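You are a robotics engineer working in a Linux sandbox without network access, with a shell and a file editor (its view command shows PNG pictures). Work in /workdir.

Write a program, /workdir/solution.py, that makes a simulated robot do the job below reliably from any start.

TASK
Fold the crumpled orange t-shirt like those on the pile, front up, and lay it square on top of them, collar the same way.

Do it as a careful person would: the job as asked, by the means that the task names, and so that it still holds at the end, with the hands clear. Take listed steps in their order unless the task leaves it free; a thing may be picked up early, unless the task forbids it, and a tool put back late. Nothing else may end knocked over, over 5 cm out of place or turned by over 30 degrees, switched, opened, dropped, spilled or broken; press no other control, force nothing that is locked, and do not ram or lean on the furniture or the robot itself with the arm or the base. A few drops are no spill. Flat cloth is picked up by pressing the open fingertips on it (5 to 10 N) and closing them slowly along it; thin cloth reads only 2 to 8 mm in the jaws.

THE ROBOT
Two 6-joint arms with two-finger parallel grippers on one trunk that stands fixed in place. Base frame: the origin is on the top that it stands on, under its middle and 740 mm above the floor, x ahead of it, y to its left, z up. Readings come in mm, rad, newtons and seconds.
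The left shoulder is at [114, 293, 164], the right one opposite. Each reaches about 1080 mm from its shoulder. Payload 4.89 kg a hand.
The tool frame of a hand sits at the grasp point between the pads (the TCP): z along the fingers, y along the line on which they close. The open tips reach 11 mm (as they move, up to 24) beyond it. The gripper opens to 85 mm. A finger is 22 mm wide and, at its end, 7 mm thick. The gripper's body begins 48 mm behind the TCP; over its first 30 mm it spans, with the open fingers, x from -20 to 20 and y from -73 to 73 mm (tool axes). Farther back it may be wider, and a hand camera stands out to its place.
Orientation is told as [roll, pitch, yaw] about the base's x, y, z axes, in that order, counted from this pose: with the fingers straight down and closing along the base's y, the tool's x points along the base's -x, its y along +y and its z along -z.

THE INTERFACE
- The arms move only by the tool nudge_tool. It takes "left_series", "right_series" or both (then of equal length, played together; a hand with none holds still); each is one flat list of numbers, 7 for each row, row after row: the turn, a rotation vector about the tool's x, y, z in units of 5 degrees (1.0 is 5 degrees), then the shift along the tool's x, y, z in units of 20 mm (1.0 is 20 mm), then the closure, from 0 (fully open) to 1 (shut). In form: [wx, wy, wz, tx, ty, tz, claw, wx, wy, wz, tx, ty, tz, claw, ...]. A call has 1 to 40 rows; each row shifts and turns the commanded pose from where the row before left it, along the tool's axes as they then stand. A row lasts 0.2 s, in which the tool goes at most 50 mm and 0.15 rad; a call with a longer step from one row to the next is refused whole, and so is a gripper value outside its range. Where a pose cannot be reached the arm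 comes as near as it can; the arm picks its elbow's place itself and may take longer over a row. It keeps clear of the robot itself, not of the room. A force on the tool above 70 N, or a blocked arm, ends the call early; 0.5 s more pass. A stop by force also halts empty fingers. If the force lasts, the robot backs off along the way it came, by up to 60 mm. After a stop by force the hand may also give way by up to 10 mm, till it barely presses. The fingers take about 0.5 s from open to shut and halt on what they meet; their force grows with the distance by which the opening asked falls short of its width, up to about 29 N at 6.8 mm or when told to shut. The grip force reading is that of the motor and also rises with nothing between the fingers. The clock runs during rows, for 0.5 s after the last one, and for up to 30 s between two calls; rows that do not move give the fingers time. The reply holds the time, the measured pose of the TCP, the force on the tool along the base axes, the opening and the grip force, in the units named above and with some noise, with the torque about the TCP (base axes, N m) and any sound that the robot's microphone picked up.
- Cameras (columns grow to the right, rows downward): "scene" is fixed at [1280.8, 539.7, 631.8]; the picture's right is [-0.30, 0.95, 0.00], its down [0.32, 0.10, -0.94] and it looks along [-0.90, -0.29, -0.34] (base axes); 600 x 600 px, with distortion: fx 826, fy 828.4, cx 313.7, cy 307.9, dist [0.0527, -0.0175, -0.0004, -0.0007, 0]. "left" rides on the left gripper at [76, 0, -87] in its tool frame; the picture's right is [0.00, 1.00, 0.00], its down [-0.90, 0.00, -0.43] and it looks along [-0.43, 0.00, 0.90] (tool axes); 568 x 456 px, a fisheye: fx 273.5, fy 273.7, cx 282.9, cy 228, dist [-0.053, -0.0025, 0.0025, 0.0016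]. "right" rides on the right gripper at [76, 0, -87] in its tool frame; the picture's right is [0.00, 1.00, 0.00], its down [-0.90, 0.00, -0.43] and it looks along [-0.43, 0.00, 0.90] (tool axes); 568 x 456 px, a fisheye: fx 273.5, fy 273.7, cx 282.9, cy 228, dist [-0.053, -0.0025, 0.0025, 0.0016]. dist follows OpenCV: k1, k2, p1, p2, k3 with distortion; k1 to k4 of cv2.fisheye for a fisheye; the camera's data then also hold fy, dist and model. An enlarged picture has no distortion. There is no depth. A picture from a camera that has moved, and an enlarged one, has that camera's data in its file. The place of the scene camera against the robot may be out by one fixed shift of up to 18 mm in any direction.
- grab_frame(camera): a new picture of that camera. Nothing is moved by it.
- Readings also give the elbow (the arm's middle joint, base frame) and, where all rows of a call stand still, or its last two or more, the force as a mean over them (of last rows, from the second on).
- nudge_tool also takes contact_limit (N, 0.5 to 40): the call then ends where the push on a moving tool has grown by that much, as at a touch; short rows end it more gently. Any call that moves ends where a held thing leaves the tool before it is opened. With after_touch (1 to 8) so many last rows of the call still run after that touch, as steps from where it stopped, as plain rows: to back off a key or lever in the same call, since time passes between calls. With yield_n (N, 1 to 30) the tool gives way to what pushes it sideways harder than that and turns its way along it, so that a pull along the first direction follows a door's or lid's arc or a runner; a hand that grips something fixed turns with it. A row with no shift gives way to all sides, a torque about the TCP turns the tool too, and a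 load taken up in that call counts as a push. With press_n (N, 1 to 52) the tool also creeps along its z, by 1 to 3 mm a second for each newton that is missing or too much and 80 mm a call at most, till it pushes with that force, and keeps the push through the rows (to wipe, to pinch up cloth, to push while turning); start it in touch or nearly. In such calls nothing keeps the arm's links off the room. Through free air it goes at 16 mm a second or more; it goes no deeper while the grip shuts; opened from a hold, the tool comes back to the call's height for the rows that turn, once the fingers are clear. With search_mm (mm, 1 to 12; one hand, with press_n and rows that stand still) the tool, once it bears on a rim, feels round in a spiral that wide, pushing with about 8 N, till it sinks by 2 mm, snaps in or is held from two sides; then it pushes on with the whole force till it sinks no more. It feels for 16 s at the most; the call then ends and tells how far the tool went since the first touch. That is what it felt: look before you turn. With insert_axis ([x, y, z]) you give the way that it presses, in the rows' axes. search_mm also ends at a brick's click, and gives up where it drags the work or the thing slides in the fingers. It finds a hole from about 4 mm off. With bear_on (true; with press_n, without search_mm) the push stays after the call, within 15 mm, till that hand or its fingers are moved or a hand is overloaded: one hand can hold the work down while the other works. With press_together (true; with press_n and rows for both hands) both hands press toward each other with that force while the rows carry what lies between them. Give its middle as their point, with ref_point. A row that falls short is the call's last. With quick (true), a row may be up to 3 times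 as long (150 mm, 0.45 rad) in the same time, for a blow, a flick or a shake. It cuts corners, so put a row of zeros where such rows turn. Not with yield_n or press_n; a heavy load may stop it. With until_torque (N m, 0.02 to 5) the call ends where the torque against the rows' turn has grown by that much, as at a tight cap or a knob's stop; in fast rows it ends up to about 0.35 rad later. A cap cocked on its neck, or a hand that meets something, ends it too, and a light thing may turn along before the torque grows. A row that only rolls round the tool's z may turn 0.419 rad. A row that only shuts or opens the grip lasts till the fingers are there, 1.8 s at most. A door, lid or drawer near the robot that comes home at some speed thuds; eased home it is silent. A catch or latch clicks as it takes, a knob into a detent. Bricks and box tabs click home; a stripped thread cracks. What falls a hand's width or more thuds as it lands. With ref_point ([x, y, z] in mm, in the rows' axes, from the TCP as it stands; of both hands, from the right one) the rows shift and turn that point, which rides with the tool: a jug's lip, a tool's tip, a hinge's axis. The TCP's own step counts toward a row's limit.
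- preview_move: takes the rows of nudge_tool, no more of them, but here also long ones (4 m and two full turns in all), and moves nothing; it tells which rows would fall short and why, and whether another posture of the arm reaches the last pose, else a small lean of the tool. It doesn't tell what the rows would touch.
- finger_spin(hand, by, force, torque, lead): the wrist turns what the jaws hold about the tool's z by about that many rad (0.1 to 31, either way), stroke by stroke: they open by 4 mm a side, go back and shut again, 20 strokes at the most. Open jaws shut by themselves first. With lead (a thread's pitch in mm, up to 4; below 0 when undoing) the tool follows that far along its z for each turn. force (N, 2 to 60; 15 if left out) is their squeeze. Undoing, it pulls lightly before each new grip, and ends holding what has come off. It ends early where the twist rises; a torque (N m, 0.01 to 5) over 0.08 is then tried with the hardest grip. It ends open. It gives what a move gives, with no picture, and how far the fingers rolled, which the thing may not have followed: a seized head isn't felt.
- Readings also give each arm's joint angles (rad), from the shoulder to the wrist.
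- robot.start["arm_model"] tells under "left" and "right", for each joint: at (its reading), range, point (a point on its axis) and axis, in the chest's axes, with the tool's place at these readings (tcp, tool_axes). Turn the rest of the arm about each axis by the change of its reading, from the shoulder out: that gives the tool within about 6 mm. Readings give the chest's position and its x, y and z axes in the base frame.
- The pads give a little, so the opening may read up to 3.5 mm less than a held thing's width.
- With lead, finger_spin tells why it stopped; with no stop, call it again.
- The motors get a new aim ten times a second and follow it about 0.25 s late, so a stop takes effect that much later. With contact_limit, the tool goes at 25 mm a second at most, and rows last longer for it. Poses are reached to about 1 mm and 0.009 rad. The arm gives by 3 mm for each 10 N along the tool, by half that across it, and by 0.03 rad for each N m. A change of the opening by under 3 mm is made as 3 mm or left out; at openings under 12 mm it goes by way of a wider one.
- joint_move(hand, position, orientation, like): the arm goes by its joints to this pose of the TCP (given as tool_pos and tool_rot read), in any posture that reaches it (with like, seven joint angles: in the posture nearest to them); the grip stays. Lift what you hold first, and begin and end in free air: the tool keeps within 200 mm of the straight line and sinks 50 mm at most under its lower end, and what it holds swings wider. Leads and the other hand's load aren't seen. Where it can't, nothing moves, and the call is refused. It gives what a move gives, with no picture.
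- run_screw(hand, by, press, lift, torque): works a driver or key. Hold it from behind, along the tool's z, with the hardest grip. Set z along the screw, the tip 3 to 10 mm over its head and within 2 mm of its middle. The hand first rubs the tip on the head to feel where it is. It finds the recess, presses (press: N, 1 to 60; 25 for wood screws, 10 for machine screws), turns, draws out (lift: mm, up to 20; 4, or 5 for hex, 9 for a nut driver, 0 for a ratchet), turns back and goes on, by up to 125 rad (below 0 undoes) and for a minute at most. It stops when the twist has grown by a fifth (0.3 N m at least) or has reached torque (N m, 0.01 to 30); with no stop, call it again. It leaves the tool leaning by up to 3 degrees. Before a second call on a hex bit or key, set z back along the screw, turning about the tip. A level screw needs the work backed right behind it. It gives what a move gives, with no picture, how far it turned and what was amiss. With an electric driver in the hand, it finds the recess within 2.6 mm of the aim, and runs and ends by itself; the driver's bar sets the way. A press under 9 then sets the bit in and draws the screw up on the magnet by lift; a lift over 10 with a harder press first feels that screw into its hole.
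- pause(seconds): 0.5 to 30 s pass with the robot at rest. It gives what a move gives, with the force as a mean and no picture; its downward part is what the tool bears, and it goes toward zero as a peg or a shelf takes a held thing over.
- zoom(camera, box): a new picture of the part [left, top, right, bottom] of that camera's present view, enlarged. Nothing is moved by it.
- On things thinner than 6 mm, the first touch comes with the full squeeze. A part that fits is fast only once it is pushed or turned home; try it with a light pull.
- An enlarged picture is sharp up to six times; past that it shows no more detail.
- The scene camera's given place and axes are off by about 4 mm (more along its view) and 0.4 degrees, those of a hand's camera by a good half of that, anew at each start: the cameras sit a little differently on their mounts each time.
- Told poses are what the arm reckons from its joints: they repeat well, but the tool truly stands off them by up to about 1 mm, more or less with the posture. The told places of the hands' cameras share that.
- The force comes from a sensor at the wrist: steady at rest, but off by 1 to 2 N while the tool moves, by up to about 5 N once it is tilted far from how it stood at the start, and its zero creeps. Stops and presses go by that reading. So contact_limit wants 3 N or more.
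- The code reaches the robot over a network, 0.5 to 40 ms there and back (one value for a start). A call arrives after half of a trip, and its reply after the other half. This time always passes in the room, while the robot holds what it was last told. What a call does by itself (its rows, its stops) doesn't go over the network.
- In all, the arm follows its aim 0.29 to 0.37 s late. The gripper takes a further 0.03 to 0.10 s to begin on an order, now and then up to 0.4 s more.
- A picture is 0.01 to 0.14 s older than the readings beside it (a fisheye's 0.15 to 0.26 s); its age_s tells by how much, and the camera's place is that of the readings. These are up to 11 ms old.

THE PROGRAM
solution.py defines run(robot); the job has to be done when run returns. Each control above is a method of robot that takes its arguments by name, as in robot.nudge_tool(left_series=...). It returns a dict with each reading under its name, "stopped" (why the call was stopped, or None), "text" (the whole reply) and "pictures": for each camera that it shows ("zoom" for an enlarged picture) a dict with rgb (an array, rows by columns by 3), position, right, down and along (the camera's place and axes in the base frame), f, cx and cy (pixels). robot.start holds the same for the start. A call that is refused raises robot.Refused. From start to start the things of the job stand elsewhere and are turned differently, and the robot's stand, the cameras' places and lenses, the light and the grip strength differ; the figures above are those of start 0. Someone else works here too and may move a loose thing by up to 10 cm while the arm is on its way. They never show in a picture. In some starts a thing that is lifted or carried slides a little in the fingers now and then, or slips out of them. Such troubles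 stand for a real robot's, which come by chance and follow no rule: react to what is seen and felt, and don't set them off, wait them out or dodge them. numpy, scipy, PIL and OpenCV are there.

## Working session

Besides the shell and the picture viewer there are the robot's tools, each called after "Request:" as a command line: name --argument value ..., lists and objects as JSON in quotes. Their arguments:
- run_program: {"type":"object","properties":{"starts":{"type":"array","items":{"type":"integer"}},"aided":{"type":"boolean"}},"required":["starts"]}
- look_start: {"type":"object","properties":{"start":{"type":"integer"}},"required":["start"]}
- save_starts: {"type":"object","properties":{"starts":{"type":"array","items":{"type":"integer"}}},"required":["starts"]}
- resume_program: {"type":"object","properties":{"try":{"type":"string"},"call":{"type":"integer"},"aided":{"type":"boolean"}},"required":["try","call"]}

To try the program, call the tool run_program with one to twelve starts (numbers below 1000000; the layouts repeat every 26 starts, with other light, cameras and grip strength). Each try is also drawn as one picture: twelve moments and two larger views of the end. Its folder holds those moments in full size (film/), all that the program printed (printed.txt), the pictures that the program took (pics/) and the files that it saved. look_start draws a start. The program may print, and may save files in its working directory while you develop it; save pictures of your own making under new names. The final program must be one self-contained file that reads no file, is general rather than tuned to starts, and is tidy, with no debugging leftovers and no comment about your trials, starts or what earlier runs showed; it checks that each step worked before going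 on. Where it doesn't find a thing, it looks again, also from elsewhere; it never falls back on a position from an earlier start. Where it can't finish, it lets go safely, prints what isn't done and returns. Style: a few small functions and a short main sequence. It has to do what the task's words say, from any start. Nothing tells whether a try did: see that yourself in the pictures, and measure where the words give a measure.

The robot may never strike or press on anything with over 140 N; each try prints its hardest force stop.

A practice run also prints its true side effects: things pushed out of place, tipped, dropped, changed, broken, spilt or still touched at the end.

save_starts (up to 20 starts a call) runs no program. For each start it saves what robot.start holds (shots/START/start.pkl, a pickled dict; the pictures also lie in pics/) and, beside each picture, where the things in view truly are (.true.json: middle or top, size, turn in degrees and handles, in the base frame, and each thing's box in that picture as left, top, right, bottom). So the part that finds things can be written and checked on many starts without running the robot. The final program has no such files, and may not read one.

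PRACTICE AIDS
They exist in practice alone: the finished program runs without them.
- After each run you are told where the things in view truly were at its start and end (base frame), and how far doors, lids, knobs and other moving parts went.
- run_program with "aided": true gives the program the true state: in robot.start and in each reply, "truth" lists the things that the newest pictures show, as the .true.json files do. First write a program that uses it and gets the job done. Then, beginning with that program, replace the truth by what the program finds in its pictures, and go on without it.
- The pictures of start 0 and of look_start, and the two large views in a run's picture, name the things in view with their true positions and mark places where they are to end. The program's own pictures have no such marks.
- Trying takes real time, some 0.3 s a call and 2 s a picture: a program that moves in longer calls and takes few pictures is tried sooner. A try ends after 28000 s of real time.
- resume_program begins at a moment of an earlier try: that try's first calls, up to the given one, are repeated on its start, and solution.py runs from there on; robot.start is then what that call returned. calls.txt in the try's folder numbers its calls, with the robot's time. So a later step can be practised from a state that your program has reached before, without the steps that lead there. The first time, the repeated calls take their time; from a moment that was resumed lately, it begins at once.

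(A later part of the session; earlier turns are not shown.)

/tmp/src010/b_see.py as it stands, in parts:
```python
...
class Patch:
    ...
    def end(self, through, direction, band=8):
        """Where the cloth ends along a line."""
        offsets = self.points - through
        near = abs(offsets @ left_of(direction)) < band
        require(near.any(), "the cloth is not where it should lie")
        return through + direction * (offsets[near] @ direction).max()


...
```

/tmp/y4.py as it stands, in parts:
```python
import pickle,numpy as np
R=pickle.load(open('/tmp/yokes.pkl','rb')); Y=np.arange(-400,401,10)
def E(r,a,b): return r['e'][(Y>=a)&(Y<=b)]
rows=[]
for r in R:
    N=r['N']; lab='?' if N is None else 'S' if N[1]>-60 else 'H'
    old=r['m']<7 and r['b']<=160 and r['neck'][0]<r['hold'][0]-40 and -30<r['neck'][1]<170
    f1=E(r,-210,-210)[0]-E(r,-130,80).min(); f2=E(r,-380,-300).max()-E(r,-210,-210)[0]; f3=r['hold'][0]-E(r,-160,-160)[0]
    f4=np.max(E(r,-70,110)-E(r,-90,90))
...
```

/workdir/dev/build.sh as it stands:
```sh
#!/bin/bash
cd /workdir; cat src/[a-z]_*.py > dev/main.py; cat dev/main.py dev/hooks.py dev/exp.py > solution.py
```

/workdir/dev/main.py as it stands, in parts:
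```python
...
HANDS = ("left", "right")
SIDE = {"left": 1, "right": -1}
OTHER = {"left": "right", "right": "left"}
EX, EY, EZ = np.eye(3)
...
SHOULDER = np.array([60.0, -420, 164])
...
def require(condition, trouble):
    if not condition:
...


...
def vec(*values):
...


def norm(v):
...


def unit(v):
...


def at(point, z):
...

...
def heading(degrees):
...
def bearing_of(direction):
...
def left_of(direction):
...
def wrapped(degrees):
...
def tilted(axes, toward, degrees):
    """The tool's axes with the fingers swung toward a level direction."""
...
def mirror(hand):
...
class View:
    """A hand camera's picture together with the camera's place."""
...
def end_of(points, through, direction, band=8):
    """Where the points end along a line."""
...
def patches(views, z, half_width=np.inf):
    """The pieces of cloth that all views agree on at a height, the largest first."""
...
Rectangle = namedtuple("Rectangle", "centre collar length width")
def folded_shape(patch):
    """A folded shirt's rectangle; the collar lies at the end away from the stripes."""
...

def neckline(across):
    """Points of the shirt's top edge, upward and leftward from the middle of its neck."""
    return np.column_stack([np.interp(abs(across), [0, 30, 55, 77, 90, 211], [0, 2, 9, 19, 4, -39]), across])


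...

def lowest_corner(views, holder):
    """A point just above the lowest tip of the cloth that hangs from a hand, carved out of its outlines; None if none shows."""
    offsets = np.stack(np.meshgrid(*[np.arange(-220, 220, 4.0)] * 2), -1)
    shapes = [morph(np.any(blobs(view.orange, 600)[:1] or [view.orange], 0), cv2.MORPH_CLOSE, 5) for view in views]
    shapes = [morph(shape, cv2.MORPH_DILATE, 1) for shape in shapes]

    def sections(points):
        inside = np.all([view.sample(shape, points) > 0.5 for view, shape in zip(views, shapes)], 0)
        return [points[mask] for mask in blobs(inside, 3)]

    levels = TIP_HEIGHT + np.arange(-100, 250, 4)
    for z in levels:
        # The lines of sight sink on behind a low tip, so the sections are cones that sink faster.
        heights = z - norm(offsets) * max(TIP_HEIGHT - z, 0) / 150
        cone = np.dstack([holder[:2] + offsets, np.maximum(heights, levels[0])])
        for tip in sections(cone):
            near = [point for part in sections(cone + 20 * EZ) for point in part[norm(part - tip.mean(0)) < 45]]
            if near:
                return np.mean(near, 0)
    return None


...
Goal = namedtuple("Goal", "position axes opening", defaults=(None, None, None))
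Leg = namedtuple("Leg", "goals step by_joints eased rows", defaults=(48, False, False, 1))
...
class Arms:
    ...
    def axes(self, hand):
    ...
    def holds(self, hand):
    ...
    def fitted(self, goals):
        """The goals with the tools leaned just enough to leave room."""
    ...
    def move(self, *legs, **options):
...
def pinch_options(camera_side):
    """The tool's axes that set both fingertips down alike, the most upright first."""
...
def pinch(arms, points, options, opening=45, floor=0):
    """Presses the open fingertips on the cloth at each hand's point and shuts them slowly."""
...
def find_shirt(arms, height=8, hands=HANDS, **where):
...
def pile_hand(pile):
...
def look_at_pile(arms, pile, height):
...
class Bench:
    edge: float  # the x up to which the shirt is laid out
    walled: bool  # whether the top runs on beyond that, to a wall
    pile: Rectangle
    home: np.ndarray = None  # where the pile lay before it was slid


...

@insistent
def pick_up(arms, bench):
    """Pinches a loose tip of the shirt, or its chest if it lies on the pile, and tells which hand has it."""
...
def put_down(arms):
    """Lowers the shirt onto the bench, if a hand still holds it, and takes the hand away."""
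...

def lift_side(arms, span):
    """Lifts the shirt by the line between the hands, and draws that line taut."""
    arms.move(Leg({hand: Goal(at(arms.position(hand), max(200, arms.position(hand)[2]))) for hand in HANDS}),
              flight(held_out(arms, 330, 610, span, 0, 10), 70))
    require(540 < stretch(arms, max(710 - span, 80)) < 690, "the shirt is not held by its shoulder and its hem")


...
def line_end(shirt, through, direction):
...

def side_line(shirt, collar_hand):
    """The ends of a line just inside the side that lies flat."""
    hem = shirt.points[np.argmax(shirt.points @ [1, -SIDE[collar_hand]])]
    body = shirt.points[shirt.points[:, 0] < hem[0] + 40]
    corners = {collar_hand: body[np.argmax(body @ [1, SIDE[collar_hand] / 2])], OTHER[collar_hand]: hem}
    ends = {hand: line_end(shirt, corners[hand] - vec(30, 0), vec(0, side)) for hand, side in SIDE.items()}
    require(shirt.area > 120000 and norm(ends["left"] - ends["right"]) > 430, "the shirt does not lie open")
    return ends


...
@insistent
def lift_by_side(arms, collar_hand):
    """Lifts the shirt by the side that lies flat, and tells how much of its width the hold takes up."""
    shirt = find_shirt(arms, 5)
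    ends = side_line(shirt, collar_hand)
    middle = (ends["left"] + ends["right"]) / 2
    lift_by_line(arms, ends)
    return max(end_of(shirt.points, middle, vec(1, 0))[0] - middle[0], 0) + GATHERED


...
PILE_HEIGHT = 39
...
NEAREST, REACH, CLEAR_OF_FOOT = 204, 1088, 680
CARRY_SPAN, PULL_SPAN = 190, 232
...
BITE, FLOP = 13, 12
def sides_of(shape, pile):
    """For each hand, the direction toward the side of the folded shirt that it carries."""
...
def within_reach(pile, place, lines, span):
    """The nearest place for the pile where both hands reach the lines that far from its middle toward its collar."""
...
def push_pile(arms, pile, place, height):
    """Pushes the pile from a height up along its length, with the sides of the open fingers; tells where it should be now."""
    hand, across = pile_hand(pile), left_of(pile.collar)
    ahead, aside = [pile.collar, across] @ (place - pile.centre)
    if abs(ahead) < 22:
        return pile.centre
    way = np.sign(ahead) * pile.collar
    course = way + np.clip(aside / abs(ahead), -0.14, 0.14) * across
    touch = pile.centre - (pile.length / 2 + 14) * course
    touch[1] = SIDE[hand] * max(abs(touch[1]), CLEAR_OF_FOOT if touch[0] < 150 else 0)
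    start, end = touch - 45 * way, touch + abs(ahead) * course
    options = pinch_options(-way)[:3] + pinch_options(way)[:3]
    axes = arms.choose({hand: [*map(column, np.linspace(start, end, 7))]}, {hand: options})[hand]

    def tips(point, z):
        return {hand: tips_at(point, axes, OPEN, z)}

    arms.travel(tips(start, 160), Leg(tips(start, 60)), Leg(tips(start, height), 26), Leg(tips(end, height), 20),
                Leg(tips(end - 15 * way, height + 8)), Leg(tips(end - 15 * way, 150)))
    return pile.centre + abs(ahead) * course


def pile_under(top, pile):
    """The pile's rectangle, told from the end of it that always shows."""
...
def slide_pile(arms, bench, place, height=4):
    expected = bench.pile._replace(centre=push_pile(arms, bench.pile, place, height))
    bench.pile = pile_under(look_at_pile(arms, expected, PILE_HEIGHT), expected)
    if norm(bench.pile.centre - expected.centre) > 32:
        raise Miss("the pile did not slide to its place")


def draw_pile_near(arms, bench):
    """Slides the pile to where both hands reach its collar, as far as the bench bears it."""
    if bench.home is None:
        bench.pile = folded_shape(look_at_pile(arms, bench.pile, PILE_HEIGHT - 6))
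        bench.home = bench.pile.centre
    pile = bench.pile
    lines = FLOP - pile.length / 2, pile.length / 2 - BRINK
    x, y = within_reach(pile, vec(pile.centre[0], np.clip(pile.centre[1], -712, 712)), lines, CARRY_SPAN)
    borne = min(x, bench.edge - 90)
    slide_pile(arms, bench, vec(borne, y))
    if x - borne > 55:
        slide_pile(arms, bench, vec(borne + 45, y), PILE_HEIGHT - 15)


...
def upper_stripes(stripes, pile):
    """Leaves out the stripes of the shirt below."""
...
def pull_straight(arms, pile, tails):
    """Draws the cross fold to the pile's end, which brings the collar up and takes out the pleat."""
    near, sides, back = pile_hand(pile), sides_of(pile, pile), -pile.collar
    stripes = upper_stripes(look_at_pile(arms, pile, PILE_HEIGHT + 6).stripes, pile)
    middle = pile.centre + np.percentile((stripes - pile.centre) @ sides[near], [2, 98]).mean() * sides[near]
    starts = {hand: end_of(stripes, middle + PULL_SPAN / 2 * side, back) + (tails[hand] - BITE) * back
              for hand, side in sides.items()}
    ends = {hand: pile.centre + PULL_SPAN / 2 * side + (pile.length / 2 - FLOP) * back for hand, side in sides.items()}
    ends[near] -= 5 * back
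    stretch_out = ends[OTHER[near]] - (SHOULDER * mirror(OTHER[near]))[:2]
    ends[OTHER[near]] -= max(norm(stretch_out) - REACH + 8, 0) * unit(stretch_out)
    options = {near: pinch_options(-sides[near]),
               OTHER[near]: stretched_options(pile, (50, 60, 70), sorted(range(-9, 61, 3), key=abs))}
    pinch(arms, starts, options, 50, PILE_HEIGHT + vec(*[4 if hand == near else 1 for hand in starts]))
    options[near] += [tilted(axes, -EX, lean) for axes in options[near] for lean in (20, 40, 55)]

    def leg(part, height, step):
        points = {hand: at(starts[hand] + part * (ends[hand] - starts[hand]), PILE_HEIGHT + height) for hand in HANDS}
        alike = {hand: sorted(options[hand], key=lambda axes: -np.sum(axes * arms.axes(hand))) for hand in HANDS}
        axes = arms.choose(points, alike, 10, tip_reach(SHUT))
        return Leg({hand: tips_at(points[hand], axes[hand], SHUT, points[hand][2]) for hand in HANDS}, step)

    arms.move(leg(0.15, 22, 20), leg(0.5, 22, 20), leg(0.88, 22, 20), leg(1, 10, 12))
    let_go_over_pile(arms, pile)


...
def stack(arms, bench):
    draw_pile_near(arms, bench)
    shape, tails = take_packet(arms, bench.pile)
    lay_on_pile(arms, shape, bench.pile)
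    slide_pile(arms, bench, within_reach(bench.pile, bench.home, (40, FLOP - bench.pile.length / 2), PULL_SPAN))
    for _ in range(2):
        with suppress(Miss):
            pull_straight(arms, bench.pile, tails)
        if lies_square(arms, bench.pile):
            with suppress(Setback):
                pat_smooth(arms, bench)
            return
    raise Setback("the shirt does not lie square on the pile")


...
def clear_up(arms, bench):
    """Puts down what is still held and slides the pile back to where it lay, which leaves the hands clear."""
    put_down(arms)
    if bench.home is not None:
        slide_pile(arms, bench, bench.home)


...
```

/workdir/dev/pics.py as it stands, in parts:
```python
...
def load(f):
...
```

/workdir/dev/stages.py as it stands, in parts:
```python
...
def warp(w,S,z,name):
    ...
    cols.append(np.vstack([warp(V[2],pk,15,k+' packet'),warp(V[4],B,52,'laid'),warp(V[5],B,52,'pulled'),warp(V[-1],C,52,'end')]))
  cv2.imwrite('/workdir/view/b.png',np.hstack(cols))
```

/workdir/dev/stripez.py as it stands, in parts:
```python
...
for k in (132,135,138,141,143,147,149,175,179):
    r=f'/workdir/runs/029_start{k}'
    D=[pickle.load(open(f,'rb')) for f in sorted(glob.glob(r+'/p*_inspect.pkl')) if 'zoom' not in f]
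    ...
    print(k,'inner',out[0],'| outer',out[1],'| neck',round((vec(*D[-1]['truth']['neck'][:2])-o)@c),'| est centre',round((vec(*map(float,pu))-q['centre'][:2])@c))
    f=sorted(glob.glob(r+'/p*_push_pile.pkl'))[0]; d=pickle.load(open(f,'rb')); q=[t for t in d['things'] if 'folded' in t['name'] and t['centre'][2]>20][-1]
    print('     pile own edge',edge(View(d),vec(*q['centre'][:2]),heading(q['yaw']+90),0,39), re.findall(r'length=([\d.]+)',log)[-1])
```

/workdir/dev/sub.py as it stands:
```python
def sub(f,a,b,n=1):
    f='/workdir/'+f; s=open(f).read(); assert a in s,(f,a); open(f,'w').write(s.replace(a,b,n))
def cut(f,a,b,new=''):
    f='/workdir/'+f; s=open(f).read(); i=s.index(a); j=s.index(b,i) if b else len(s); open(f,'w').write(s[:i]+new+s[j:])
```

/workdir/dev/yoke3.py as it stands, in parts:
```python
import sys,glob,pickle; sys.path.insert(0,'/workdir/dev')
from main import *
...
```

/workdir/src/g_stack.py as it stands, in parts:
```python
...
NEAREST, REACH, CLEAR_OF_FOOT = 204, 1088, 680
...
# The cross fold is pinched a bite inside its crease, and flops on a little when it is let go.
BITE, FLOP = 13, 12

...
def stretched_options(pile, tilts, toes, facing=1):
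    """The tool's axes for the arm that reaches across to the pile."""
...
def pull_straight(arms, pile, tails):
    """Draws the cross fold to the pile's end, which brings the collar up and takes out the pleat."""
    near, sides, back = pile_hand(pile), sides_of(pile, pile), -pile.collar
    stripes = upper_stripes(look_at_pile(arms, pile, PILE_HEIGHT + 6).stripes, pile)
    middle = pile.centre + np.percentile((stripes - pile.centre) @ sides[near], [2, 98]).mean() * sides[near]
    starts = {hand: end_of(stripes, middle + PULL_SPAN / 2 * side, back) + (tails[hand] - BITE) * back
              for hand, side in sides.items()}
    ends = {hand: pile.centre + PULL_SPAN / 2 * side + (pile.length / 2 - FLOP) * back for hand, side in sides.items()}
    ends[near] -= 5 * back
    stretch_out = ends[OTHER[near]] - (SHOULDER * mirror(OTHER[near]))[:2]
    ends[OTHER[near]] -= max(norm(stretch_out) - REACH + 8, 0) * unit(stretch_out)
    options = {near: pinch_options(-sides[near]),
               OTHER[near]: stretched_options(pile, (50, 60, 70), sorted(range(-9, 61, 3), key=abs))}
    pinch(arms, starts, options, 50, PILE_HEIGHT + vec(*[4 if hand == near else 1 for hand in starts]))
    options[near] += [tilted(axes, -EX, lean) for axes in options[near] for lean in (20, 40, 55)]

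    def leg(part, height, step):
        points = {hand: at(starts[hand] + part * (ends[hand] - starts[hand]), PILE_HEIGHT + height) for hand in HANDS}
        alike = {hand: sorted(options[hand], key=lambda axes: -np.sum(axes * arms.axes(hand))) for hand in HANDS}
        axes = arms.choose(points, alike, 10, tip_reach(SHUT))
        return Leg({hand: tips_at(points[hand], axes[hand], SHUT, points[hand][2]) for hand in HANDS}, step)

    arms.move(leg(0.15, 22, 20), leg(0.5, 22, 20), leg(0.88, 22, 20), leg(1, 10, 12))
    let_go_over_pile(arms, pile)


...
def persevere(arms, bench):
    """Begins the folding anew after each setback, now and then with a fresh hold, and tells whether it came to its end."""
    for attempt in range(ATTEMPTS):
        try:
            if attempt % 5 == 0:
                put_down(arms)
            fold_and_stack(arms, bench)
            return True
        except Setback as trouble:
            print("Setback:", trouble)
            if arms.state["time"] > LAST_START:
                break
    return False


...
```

```bash
cd /workdir && python /tmp/y4.py | grep "^S 1" | cut -c5- | sed 's/hy -[0-9]* //' | awk 'NR%2==0 || /029|027/' 
```

```text
019:1008 p22 Ny   58 py -154 in  18 m 1.5 b144 f1  -4 f2 176 f3 256 f4  32
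019:11   p22 Ny   19 py -193 in  24 m 1.3 b158 f1   2 f2 134 f3 165 f4  34
019:19   p15 Ny   24 py -172 in   1 m 4.1 b148 f1  16 f2 116 f3 152 f4  42
019:27   p15 Ny   69 py -138 in   0 m 3.4 b150 f1  28 f2 126 f3 208 f4  34
019:8    p15 Ny   51 py -158 in  -3 m 4.9 b146 f1  14 f2 138 f3 203 f4  38
019:9    p27 Ny   95 py -116 in  19 m 2.6 b146 f1  14 f2  78 f3 130 f4  34
022:1008 p11 Ny   61 py -156 in  20 m 1.6 b150 f1  -4 f2 178 f3 249 f4  30
022:1014 p11 Ny   64 py -154 in  15 m 1.6 b148 f1   2 f2 140 f3 220 f4  30
022:17   p11 Ny   69 py -150 in  -2 m 4.6 b150 f1  26 f2 132 f3 206 f4  32
022:27   p11 Ny   72 py -132 in   2 m 4.1 b144 f1   6 f2 154 f3 234 f4  34
022:8    p11 Ny   66 py -148 in  16 m 1.6 b144 f1   2 f2 124 f3 213 f4  36
023:1    p11 Ny   51 py -144 in  -2 m 5.4 b144 f1   8 f2 138 f3 179 f4  32
023:1008 p11 Ny   81 py -128 in  12 m 2.7 b152 f1  12 f2 160 f3 201 f4  28
023:11   p14 Ny   -4 py -218 in  21 m 1.3 b156 f1  -2 f2  60 f3 107 f4  20
023:17   p11 Ny   90 py -120 in  19 m 1.7 b148 f1   0 f2 188 f3 225 f4  36
023:26   p11 Ny   40 py -150 in  18 m 3.0 b152 f1   2 f2 122 f3 182 f4  34
023:8    p11 Ny   58 py -142 in   6 m 4.3 b150 f1  12 f2 110 f3 164 f4  40
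024:11   p14 Ny   17 py -187 in  24 m 1.6 b154 f1 -10 f2  84 f3 128 f4  22
024:14   p11 Ny   46 py -136 in  12 m 3.4 b150 f1  12 f2 102 f3 176 f4  46
024:16   p11 Ny   50 py -146 in   1 m 4.6 b148 f1  14 f2 106 f3 189 f4  38
024:21   p11 Ny   60 py -130 in  -6 m 5.1 b144 f1  20 f2 114 f3 185 f4  34
024:24   p11 Ny   58 py -132 in   5 m 3.0 b146 f1  12 f2 126 f3 189 f4  30
024:5    p11 Ny   68 py -150 in   2 m 6.4 b152 f1  32 f2 112 f3 191 f4  32
026:52   p11 Ny   76 py -124 in  14 m 2.6 b146 f1  14 f2 156 f3 206 f4  40
026:62   p11 Ny   52 py -146 in   1 m 4.9 b146 f1  10 f2 130 f3 188 f4  38
026:64   p11 Ny   82 py -118 in   6 m 4.0 b150 f1  22 f2 128 f3 180 f4  36
026:71   p11 Ny   40 py -158 in   5 m 4.2 b146 f1   6 f2  62 f3 157 f4  42
026:74   p11 Ny   66 py -134 in   5 m 4.0 b146 f1   2 f2 122 f3 185 f4  42
027:101  p11 Ny   56 py -127 in   8 m 4.2 b142 f1  -4 f2  98 f3 131 f4  32
027:101  p22 Ny   66 py -118 in  11 m 2.2 b140 f1   0 f2 128 f3 178 f4  40
027:78   p11 Ny   66 py -138 in  13 m 2.1 b148 f1   2 f2 130 f3 190 f4  32
027:79   p11 Ny   59 py -124 in   3 m 4.5 b146 f1  16 f2 134 f3 200 f4  48
027:80   p11 Ny   62 py -160 in  12 m 2.1 b150 f1   6 f2 150 f3 194 f4  30
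027:80   p21 Ny   12 py -189 in  22 m 1.4 b142 f1 -18 f2  96 f3 162 f4  36
027:82   p11 Ny   49 py  -61 in  14 m 4.6 b138 f1   2 f2  86 f3 161 f4  28
027:85   p11 Ny   50 py -160 in  11 m 1.7 b146 f1   2 f2 142 f3 201 f4  28
027:86   p11 Ny   84 py -112 in   8 m 3.4 b150 f1  22 f2 116 f3 187 f4  38
027:86   p31 Ny   29 py -185 in  35 m 5.1 b154 f1  -8 f2  78 f3 118 f4  18
027:87   p11 Ny   54 py -162 in  15 m 1.8 b148 f1   0 f2 160 f3 207 f4  34
027:87   p37 Ny   23 py -190 in  21 m 1.3 b146 f1 -12 f2 128 f3 176 f4  36
027:89   p14 Ny   -5 py -222 in  19 m 1.9 b156 f1   2 f2  64 f3 133 f4  22
027:90   p11 Ny   62 py -156 in  17 m 1.8 b148 f1   2 f2 136 f3 190 f4  26
027:92   p11 Ny   49 py -140 in  11 m 4.2 b148 f1   8 f2 118 f3 171 f4  38
027:97   p11 Ny   35 py -158 in   9 m 3.3 b146 f1   8 f2 114 f3 162 f4  44
029:132  p11 Ny   71 py -142 in  14 m 2.2 b150 f1  12 f2 142 f3 198 f4  28
029:134  p11 Ny   21 py -205 in  23 m 2.9 b158 f1  -2 f2  72 f3 149 f4  18
029:135  p11 Ny   56 py -152 in  12 m 2.4 b148 f1  18 f2 144 f3 205 f4  36
029:138  p11 Ny   78 py -134 in  11 m 2.0 b152 f1  12 f2 148 f3 188 f4  32
029:141  p16 Ny    3 py -219 in  13 m 3.5 b158 f1  16 f2  58 f3 122 f4  24
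029:141  p34 Ny   15 py -169 in  18 m 4.0 b138 f1 -10 f2 122 f3 164 f4  44
029:143  p11 Ny   77 py -124 in   8 m 3.0 b150 f1  12 f2 150 f3 198 f4  32
029:145  p11 Ny    9 py -178 in  -1 m 5.3 b146 f1   8 f2 108 f3 173 f4  42
029:147  p11 Ny   61 py -154 in  16 m 2.0 b152 f1  10 f2 134 f3 201 f4  32
029:149  p27 Ny   17 py -168 in  30 m 5.4 b148 f1 -14 f2 104 f3 143 f4  30
029:153  p22 Ny   45 py -164 in  15 m 1.5 b146 f1   0 f2 154 f3 192 f4  28
029:175  p11 Ny   36 py -152 in  13 m 3.5 b148 f1   0 f2 120 f3 171 f4  34
029:179  p11 Ny   66 py -147 in  24 m 1.5 b154 f1   2 f2  92 f3 131 f4  34
```

```bash
cd /workdir && cat > /tmp/y5.py <<'E'
import pickle,numpy as np
R=pickle.load(open('/tmp/yokes.pkl','rb')); Y=np.arange(-400,401,10)
def E(r,a,b): return r['e'][(Y>=a)&(Y<=b)]
D=[];n={}
for r in R:
    N=r['N']; lab='S' if N[1]>-60 else 'H'
    old=r['m']<7 and r['b']<=160 and r['neck'][0]<r['hold'][0]-40 and -30<r['neck'][1]<170
    f1=E(r,-210,-210)[0]-E(r,-90,110).min(); f2=E(r,-380,-300).max()-E(r,-210,-210)[0]
    st=E(r,-70,110)-E(r,-90,90); f4=st.max(); ok=f2>1.45*max(20,f1,f4)
    n[lab,bool(old),bool(ok)]=n.get((lab,bool(old),bool(ok)),0)+1
    if lab=='S' and ok:
        ys=-80+10*st.argmax(); py=np.clip(ys-185,-200,-130)
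        D.append((old,N[1],r['point'][1]-N[1],py-N[1],py-r['point'][1],r['point'][0]-np.interp(r['point'][1],Y,r['e']),r['m']))
D=np.array(D); print(n); O=D[D[:,0]>0]
for i,name in ((1,'Ny'),(2,'old py-Ny'),(3,'new py-Ny'),(4,'new-old'),(5,'inside')): print(name,O[:,i].mean().round(),O[:,i].std().round(),np.percentile(O[:,i],[0,5,50,95,100]).round())
print(D[D[:,0]==0].round()); G=O[O[:,6]<2.5]; print('good fits',len(G),G.mean(0).round(),G.std(0).round())
E
python /tmp/y5.py
```

```text
{('S', True, True): 86, ('S', False, False): 5, ('H', False, False): 22, ('S', False, True): 6, ('H', True, False): 2}
Ny 53.0 22.0 [-5. 10. 56. 82. 95.]
old py-Ny -204.0 15.0 [-226. -222. -207. -184. -110.]
new py-Ny -206.0 16.0 [-230. -226. -210. -179. -149.]
new-old -2.0 15.0 [-69. -12.  -5.  21.  63.]
inside 10.0 8.0 [-6. -3. 11. 23. 35.]
[[   0.   18. -200. -193.    7.   37.    4.]
 [   0.   -6.  -20. -194. -174.   34.    5.]
 [   0.   29.  -69. -204. -135.   52.    6.]
 [   0.   37. -233. -192.   41.   26.    5.]
 [   0.  -17. -227. -183.   44.   11.    4.]
 [   0.   37. -205. -212.   -7.    4.    2.]]
good fits 35 [   1.   51. -211. -210.    1.   15.    2.] [ 0. 23.  8. 17. 17.  5.  0.]
```

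```bash
cd /workdir && grep -n -A9 "== take_shoulder" runs/029_start134/log.txt | head -14 | cut -c1-420; grep -B6 -A3 "a move was stopped" runs/029_start145/log.txt runs/029_start141/log.txt | cut -c18-300; grep -B7 -A3 "slipped out of a hand" runs/029_start145/log.txt | cut -c1-250; grep -h "a move was stopped" runs/02[78]_*/printed.txt | cut -c1-250
```

```text
45:== take_shoulder
46-  #32 mv8 t=50.8 r=873 R[ 340 -131  400] F[-0.7 -1.1 -0.4] w85.1 
47-  #33 p11 right
48-  find_neck -> (([148., -18.]), np.int64(-158), (2.9))
49-  !! an arm has no room for a move ('right', 'table', 52, '10/11', array([142.6, 206.8,  28.4]), array([1. , 0.7, 1.5, 1.7, 1. , 0.8])) ('between', np.float64(-51.0626220978629))
50-  #34 mv7 t=53.1 r=901 R[ 355 -132  498] F[-0.7 -0.6 -0.5] w39.5 
51-  #35 mv5 t=54.9 r=920 R[ 450 -500  421] F[ 0.1  0.2 -0.3] w85.1 
52-== spread_diagonal
53-  #36 mv13 t=58.2 r=966 L[ 291  166 1020] F[ 1.7 -0.5  2.4] w2.5 
54-  #37 mv14 t=61.6 r=1000 R[433 -29 333] F[ 0.6 -2.4 -0.3] w85.1 
--
72:== take_shoulder
73-  #50 mv8 t=85.6 r=1350 L[342 130 398] F[-0.8 -0.5  0.4] w85.1 
74-  #51 p15 left [[189, -94, 6], [196, 220, 5], [138, -63, 2], [254, -328, 427], [246, -326, 120]] 452.0
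/log.txt-  #46 mv11 t=84.7 r=1420 L[333 295 608] F[-0.9  0.2 -0.2] w5.6 R[ 331 -294  608] F[-0.2  0.5 -0.8] w4.3 
/log.txt-  #47 mv15 t=87.5 r=1454 L[332 329 607] F[-0.3 -2.5  0.1] w5.3 R[ 331 -328  608] F[ 0.1  3.4 -0.6] w4.3 stopped in row 11 (right hand): the force on the tool changed by as much as was asked; the
/log.txt-  stretch -> 656.4
/log.txt-  lift_by_fold -> True
/log.txt-== fold_sides
/log.txt-  #48 mv26 t=90.9 r=1515 L[157 328 292] F[ 1.4  4.  -2.3] w0.0 R[ 156 -328  305] F[-0.6  0.6 -2.5] w4.3 stopped in row 14 (left hand): the held thing left the tool; the commanded pose is now the
/log.txt:  !! a move was stopped: stopped in row 14 (left hand): the held thing left the tool; the commanded pose is now the measured one
/log.txt-  #49 mv7 t=93.0 r=1539 L[190 298 371] F[ 1.6  4.3 -2.4] w40.0 
/log.txt-  #50 mv6 t=94.9 r=1559 L[450 499 420] F[0.4 0.2 0. ] w85.2 
/log.txt-== spread_diagonal

/log.txt-== lift_by_side
/log.txt-  #75 mv3 t=124.7 r=2013 L[380 190 430] F[ 0.5  0.2 -0.4] w85.1 R[ 381 -190  430] F[ 0.5  0.  -0.1] w84.7 
/log.txt-  #76 p23 left [[479, -234, 14], [121, -293, 6], [61, 196, 1], [494, 310, 21], [159, 356, 11]] 46.0
/log.txt-  #77 p24 right
/log.txt-  side_line -> {'left': ([478., 297.]), 'right': ([ 456., -219.])}
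/log.txt-  #78 mv10 t=128.7 r=2077 L[489 298  61] F[-1.3 -1.5  5.4] w77.2 R[ 457 -221   28] F[ 0.1  0.5 -0.7] w44.9 stopped in row 10 (left hand): the force on the tool passed its limit at 74 N (the reading
/log.txt:  !! a move was stopped: stopped in row 10 (left hand): the force on the tool passed its limit at 74 N (the readings are from after the stop); the commanded pose is now the measured one
/log.txt-== pick_up
/log.txt-  #79 mv8 t=131.0 r=2112 L[380 192 431] F[ 0.7 -0.3  0. ] w85.1 R[ 381 -190  430] F[ 0.4 -0.8  0.1] w84.7 
/log.txt-  #80 p25 left [[482, -235, 10], [121, -293, 6], [61, 196, 1], [492, 308, 20], [159, 356, 11]] 46.0
  #57 mv11 t=107.2 r=1686 L[339 -67 252] F[-5.   0.7  1.2] w85.2 
  #58 p16 left [[331, -85, 377], [420, -158, 280], [380, -216, 565], [397, -180, 804], [374, -206, 933]] 1042.0
  lowest_corner -> [ 415.4 -144.2 306.8]
  #59 mv4 t=108.8 r=1703 L[ 416 -144  307] F[-4.9  0.7  1.5] w85.2 
  #60 mv3 t=110.9 r=1721 L[ 415 -145  316] F[-5.   1.1  1.3] w3.1 
  #61 mv16 t=115.0 r=1824 L[299 360 619] F[-0.8 -0.1 -0.1] w3.1 R[ 300 -359  621] F[ 0.4  2.2 -0.7] w4.0 
  #62 mv14 t=117.3 r=1871 L[300 387 618] F[-0.7  1.4 -1.7] w3.1 R[ 300 -387  622] F[-0.3  0.4 -0.2] w0.0 stopped in row 9 (left hand): the force on the tool changed by as much as was asked; the c
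  !! the shirt slipped out of a hand
== put_down
  #63 mv7 t=119.5 r=1924 R[ 310 -401  718] F[ 0.   0.4 -0.2] w40.3 
  #64 mv5 t=121.2 r=1947 R[ 451 -501  421] F[0. 0. 0.] w85.2 
Setback: a move was stopped: stopped in row 23 (right hand): the force on the tool passed its limit at 70 N (the readings are from after the stop); the commanded pose is now the measured one
Setback: a move was stopped: stopped in row 18 (left hand): the force on the tool passed its limit at 70 N (the readings are from after the stop); the commanded pose is now the measured one
Given up: a move was stopped: stopped in row 4 (right hand): the force on the tool passed its limit at 70 N (the readings are from after the stop); the commanded pose is now the measured one
Setback: a move was stopped: stopped in row 18 (left hand): the force on the tool passed its limit at 70 N (the readings are from after the stop); the commanded pose is now the measured one
```

```bash
cd /workdir && cat > /tmp/yaw.py <<'E'
import sys,glob,pickle,os; sys.path.insert(0,'/workdir/dev')
from main import *
for k in (132,135,138,143,147,149,175,141,153,179):
    r=f'/workdir/runs/029_start{k}'; out=[]
    for f in sorted(glob.glob(r+'/p*_draw_pile_near.pkl')+glob.glob(r+'/p*_push_pile.pkl')):
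        d=pickle.load(open(f,'rb')); P=[t for t in d['things'] if 'folded' in t['name']]; v=View(d)
        top=lambda z:max([p for p in patches([v],z) if abs(p.centre[1])>480],key=lambda p:len(p.stripes))
        if 'draw' in f: S=folded_shape(top(33))
        elif P: S=pile_under(top(39),S._replace(centre=vec(*P[-1]['centre'][:2])))
        else: continue
        out.append(f"[{wrapped(bearing_of(S.collar)-90):.1f} y{S.centre[1]:.0f} | {[(p['yaw'],p['centre'][1]) for p in P]}]")
    print(k,*out)
E
python /tmp/yaw.py; python - <<'E'
import json
for k in (2,11,19,23):
    print(k,[(t['name'][:12],t.get('centre'),t.get('size'),t.get('yaw')) for t in json.load(open(f'/workdir/shots/{k}/pics/000_scene.true.json'))['things'][1:]])
E
```

```text
132 [90.5 y673 | [(91.0, 674.0)]] [91.7 y675 | [(92.0, 678.0)]] [92.9 y670 | [(94.0, 671.0)]] [93.5 y671 | [(94.0, 671.0)]]
135 [90.5 y724 | [(91.0, 724.0)]] [91.2 y718 | [(92.0, 719.0)]] [92.3 y715 | [(94.0, 715.0)]] [93.5 y711 | [(94.0, 715.0)]]
138 [90.0 y724 | [(91.0, 724.0)]] [91.7 y717 | [(92.0, 720.0)]] [92.9 y717 | [(94.0, 717.0)]] [94.6 y709 | [(96.0, 713.0)]]
143 [90.9 y677 | [(91.0, 674.0)]] [91.2 y679 | [(92.0, 677.0)]] [92.3 y674 | [(93.0, 671.0)]] [93.5 y669 | [(93.0, 671.0)]]
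147 [90.9 y669 | [(91.0, 674.0)]] [92.3 y673 | [(93.0, 679.0)]] [93.6 y664 | [(95.0, 667.0)]] [94.0 y657 | [(95.0, 667.0)]]
149 [90.0 y672 | []] [90.6 y676 | [(92.0, 677.0)]] [89.4 y671 | [(90.0, 669.0)]] [89.4 y671 | [(90.0, 669.0)]] [90.6 y670 | [(91.0, 667.0)]]
175 [91.4 y674 | [(91.0, 674.0)]] [92.9 y676 | [(93.0, 679.0)]] [92.3 y679 | [(92.0, 677.0)]] [92.3 y672 | [(92.0, 673.0)]] [93.6 y663 | [(95.0, 664.0)]]
141 [-89.5 y-676 | []] [-87.7 y-670 | [(-87.0, -669.0)]] [-86.0 y-665 | [(-86.0, -666.0)]]
153 [-90.0 y-672 | []] [-82.6 y-646 | [(-81.0, -654.0)]] [-82.6 y-652 | [(-82.0, -652.0)]] [-85.7 y-666 | [(-86.0, -665.0), (-84.0, -655.0)]]
179 [-89.1 y-677 | []] [-87.1 y-667 | [(-87.0, -668.0)]] [-85.4 y-665 | [(-85.0, -665.0)]]
2 []
11 [('lunch box li', [552.0, 390.0, 67.0], None, None), ('lunch box', [555.0, 390.0, 22.0], [210.0, 138.0, 43.0], -78.0)]
19 []
23 [('lunch box li', [552.0, 390.0, 67.0], None, None)]
```

```bash
cd /workdir && cat > /tmp/e1.py <<'E'
import sys; sys.path.insert(0,'/workdir/dev')
from sub import sub,cut
# the shoulder is found from the outline
cut('src/b_see.py','def neckline(','def lowest_corner(','')
cut('src/e_unfold.py','@insistent\ndef take_shoulder(','def lift_side(','''def find_shoulder(shirt, side):
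    """The shoulder's seam, which lies between two steps in the outline toward the robot: the neck, and the sleeve's end."""
    def outline(first, last):
        return vec(*[shirt.points[abs(side * shirt.points[:, 1] - y) < 5, 0].min(initial=999) for y in range(first, last + 1, 10)])

    middle, sleeve, beyond = outline(-110, 90), outline(210, 210)[0], outline(300, 380).max()
    steps = middle[:-2] - middle[2:]
    require(beyond - sleeve > 1.45 * max(20, steps.max(), sleeve - middle.min()), "the shoulders do not lie open")
    neck = 10 * steps.argmax() - 100
    seam = np.clip(neck + 185, 130, 200 if sleeve > 180 else 160)
    return vec(outline(seam, seam)[0] + 13, side * seam)


@insistent
def take_shoulder(arms, hand):
    """Takes the shoulder on the side whose hem the other hand holds."""
    side = SIDE[hand]
    point = find_shoulder(find_shirt(arms, 5, [hand], x=340, y=130, z=400), -side)
    pinch(arms, {hand: point}, {hand: pinch_options(heading(163 * side))})
    arms.move(Leg(arms.fitted({hand: Goal(at(point, 440) + 110 * side * EY, arms.axes(hand))})))


''')
# no pinch beyond the free part of the bench
sub('src/f_fold.py','def side_line(shirt, collar_hand):','def side_line(shirt, collar_hand, edge):')
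sub('src/f_fold.py','line_end(shirt, corners[hand] - vec(30, 0), vec(0, side)) for hand','line_end(shirt, vec(min(corners[hand][0] - 30, edge - 15), 0), vec(0, side)) for hand')
sub('src/f_fold.py','def lift_by_side(arms, collar_hand):','def lift_by_side(arms, collar_hand, edge):')
sub('src/f_fold.py','ends = side_line(shirt, collar_hand)','ends = side_line(shirt, collar_hand, edge)')
sub('src/f_fold.py','lift_by_side(arms, collar_hand)\n','lift_by_side(arms, collar_hand, bench.edge)\n')
# pushes keep the pile's first bearing
sub('src/e_unfold.py','home: np.ndarray = None','home: Rectangle = None')
sub('src/g_stack.py','@ (place - pile.centre)','@ (place.centre - pile.centre)')
sub('src/g_stack.py','    options = pinch_options(-way)[:3] + pinch_options(way)[:3]\n','    facing = np.sign(ahead) * place.collar\n    options = pinch_options(-facing)[:3] + pinch_options(facing)[:3]\n')
sub('src/g_stack.py','push_pile(arms, bench.pile, place, height)','push_pile(arms, bench.pile, bench.home._replace(centre=place), height)')
sub('src/g_stack.py','''        bench.pile = folded_shape(look_at_pile(arms, bench.pile, PILE_HEIGHT - 6))
        bench.home = bench.pile.centre
''','''        bench.home = bench.pile = folded_shape(look_at_pile(arms, bench.pile, PILE_HEIGHT - 6))
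''')
sub('src/g_stack.py','within_reach(bench.pile, bench.home, ','within_reach(bench.pile, bench.home.centre, ')
sub('src/g_stack.py','''slides the pile back to where it lay, which leaves the hands clear."""
    put_down(arms)
    if bench.home is not None:
        slide_pile(arms, bench, bench.home)
''','''slides the pile back to where it lay, clear of the arm's foot."""
    put_down(arms)
    if bench.home:
        x, y = bench.home.centre
        slide_pile(arms, bench, vec(x, np.sign(y) * max(abs(y), CLEAR_OF_FOOT + 8)))
''')
sub('src/g_stack.py','if bench.home is None:','if not bench.home:')
# the pull takes the fold where it really is
sub('src/g_stack.py','''@insistent
def pull_straight(''','''def cross_fold_on(line, stripes, pile, tail):
    """Where the cross fold meets a line: a tail's length behind the stripes, or sooner where the shirt below shows."""
    last = end_of(upper_stripes(stripes, pile), line, -pile.collar)
    behind = (last - stripes[abs((stripes - line) @ left_of(pile.collar)) < 4]) @ pile.collar
    return last - behind[behind > 30].min(initial=tail) * pile.collar


@insistent
def pull_straight(''')
cut('src/g_stack.py','    stripes = upper_stripes(look_at_pile(arms, pile, PILE_HEIGHT + 6)','    ends = {hand: pile.centre + PULL_SPAN','''    stripes = look_at_pile(arms, pile, PILE_HEIGHT + 6).stripes
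    middle = pile.centre + np.percentile((upper_stripes(stripes, pile) - pile.centre) @ sides[near], [2, 98]).mean() * sides[near]
    starts = {hand: cross_fold_on(middle + PULL_SPAN / 2 * side, stripes, pile, tails[hand]) - BITE * back
              for hand, side in sides.items()}
''')
E
python /tmp/e1.py && bash dev/build.sh && cat > /tmp/chk.py <<'E'
import sys,glob,pickle,os,re; sys.path.insert(0,'/workdir/dev')
from main import *
from stages import warp
ims=[]
for k in (132,135,138,141,143,147,149,153,175,179):
    r=f'/workdir/runs/029_start{k}'; log=open(r+'/log.txt').read()
    tl=dict(zip(HANDS,map(float,re.findall(r"take_packet ->.*'left': \((.*?)\), 'right': \((.*?)\)",log)[-1])))
    for f in sorted(glob.glob(f'{r}/p*_pull_straight.pkl'))[:2]:
        a=pickle.load(open(f,'rb')); v=View(a)
        p=[t for t in a['things'] if 'folded' in t['name'] and t['centre'][2]>20][-1]; c=heading(p['yaw']+90); pile=Rectangle(vec(*p['centre'][:2]),c,352,280)
        stripes=max([p for p in patches([v],45) if abs(p.centre[1])>480],key=lambda p:len(p.stripes)).stripes
        near,sides=pile_hand(pile),sides_of(pile,pile)
        middle = pile.centre + np.percentile((upper_stripes(stripes, pile) - pile.centre) @ sides[near], [2, 98]).mean() * sides[near]
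        im=warp(v,pile,45,str(k))
        for h,s in sides.items():
            line=middle+PULL_SPAN/2*s
            for q,col in ((end_of(upper_stripes(stripes,pile),line,-c)-(tl[h]-BITE)*c,(0,0,0)),(cross_fold_on(line,stripes,pile,tl[h])+BITE*c,(255,255,0))):
                o=q-pile.centre; cv2.circle(im,(int((190-o@left_of(c))/1.25),int((270-o@c)/1.25)),4,col,-1)
        ims.append(im)
cv2.imwrite('/workdir/view/b.png',np.vstack([np.hstack(ims[i:i+6]) for i in (0,6)]))
E
python /tmp/chk.py
```

```text
(no output)
```

View /workdir/view/b.png

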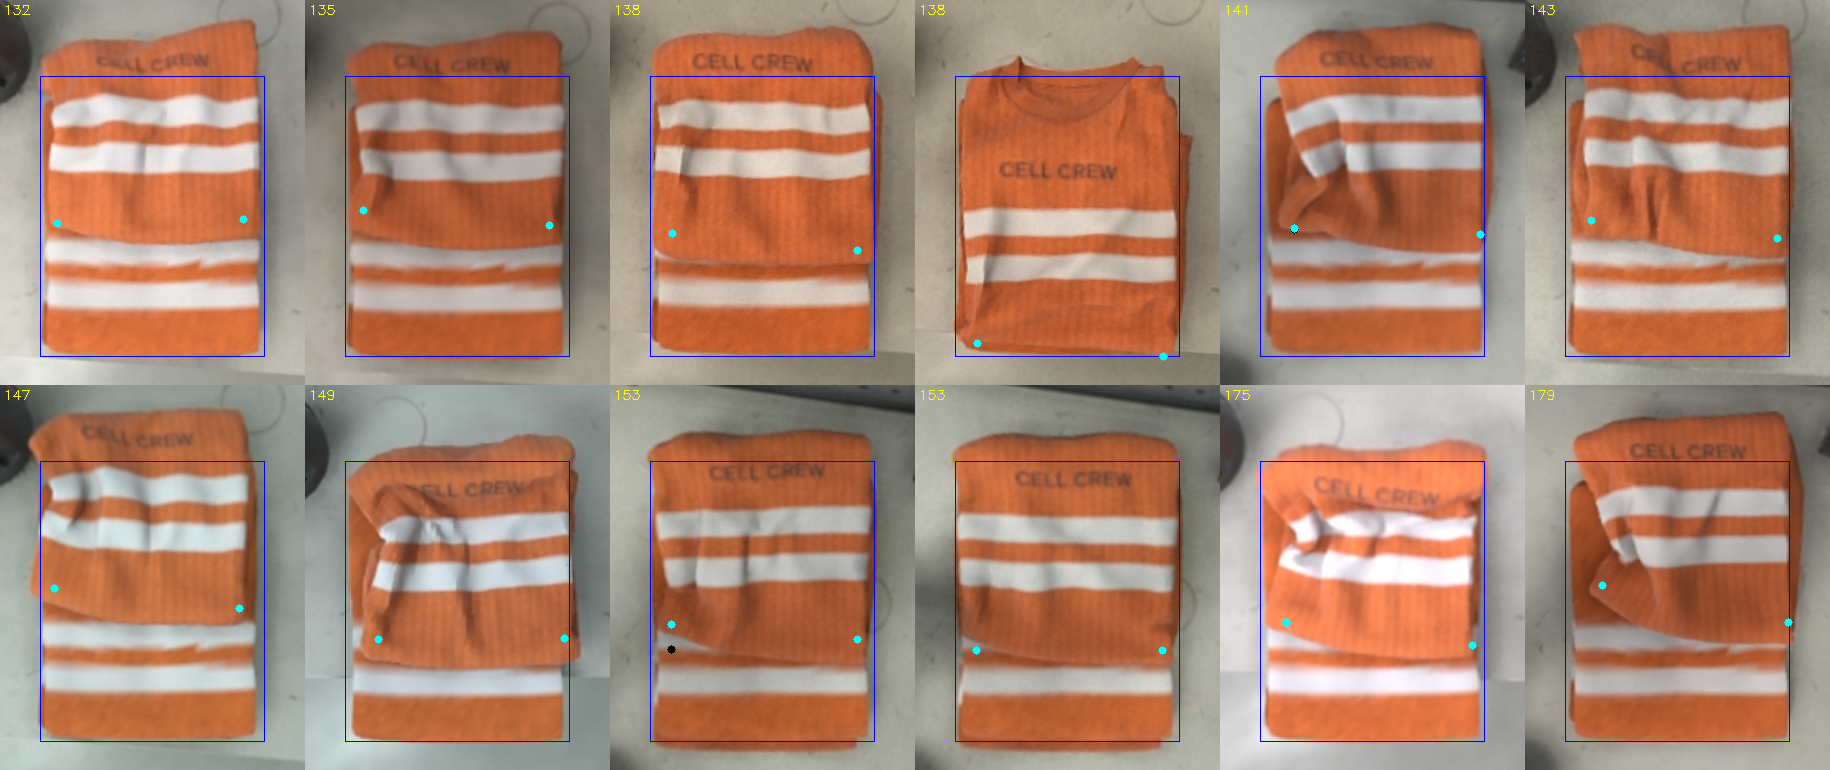

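```bash
cd /workdir && cat > /tmp/e2.py <<'E'
import sys; sys.path.insert(0,'/workdir/dev')
from sub import sub,cut
cut('src/g_stack.py','def cross_fold_on(','    options[near] += [tilted(axes, -EX, lean)','''def fold_corner(stripes, pile, side, tail):
    """The cross fold's place near one side: a tail's length behind the stripes, or sooner where the shirt below shows."""
    upper = upper_stripes(stripes, pile)
    line = pile.centre + (np.percentile((upper - pile.centre) @ side, 98) - 13) * side
    last = end_of(upper, line, -pile.collar)
    behind = (last - stripes[abs((stripes - line) @ side) < 8]) @ pile.collar
    return last - behind[behind > 30].min(initial=tail) * pile.collar


@insistent
def pull_straight(arms, pile, tails):
    """Draws the cross fold to the pile's end, which brings the collar up and takes out the pleat."""
    near, far, sides, back = pile_hand(pile), OTHER[pile_hand(pile)], sides_of(pile, pile), -pile.collar
    stripes = look_at_pile(arms, pile, PILE_HEIGHT + 6).stripes
    starts = {hand: fold_corner(stripes, pile, side, tails[hand]) - BITE * back for hand, side in sides.items()}
    starts[far] -= 5 * back
    ends = {near: pile.centre + PULL_SPAN / 2 * sides[near] + (pile.length / 2 - FLOP) * back}
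    ends[far] = ends[near] + min(norm(starts[far] - starts[near]) + 6, PULL_SPAN) * sides[far]
    stretch_out = ends[far] - (SHOULDER * mirror(far))[:2]
    ends[far] -= max(norm(stretch_out) - REACH + 8, 0) * unit(stretch_out)
    options = {near: pinch_options(-sides[near]), far: stretched_options(pile, (50, 60, 70), sorted(range(-9, 61, 3), key=abs))}
    pinch(arms, starts, options, 50, PILE_HEIGHT + vec(*[4 if hand == near else 1 for hand in starts]))
''')
sub('src/g_stack.py','BITE, FLOP = 13, 12','BITE, FLOP = 13, 17')
sub('src/g_stack.py','attempt % 5','attempt % 4')
E
python /tmp/e2.py && bash dev/build.sh && python - <<'E'
import re
s=open('/tmp/chk.py').read()
s=s.replace("cross_fold_on(line,stripes,pile,tl[h])+BITE*c","fold_corner(stripes,pile,s,tl[h])+(BITE+5*(h!=near))*c")
open('/tmp/chk.py','w').write(s)
E
python /tmp/chk.py; python dev/fake.py 0 1 2 11 19 23 4; timeout 300 python dev/mc.py | tail -12
```

```text
The shirt lies folded on the pile.
0 410 inspect END 187.8
The shirt lies folded on the pile.
1 465 inspect END 181.4
The shirt lies folded on the pile.
2 465 inspect END 180.8
The shirt lies folded on the pile.
11 685 inspect END 189.0
The shirt lies folded on the pile.
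19 365 inspect END 194.2
The shirt lies folded on the pile.
23 685 inspect END 209.6
The shirt lies folded on the pile.
4 315 inspect END 185.8
Traceback (most recent call last):
  File "/workdir/dev/mc.py", line 53, in <module>
    for _ in range(n): trial(edge,y,par,rng)
                       ~~~~~^^^^^^^^^^^^^^^^
  File "/workdir/dev/mc.py", line 34, in trial
    st('draw'); draw_pile_near(a,b); a.log.append(f'x{b.pile.centre[0]:.0f}')
                ~~~~~~~~~~~~~~^^^^^
  File "/workdir/dev/main.py", line 1070, in draw_pile_near
    if not bench.home:
           ^^^^^^^^^^
ValueError: The truth value of an array with more than one element is ambiguous. Use a.any() or a.all()
```

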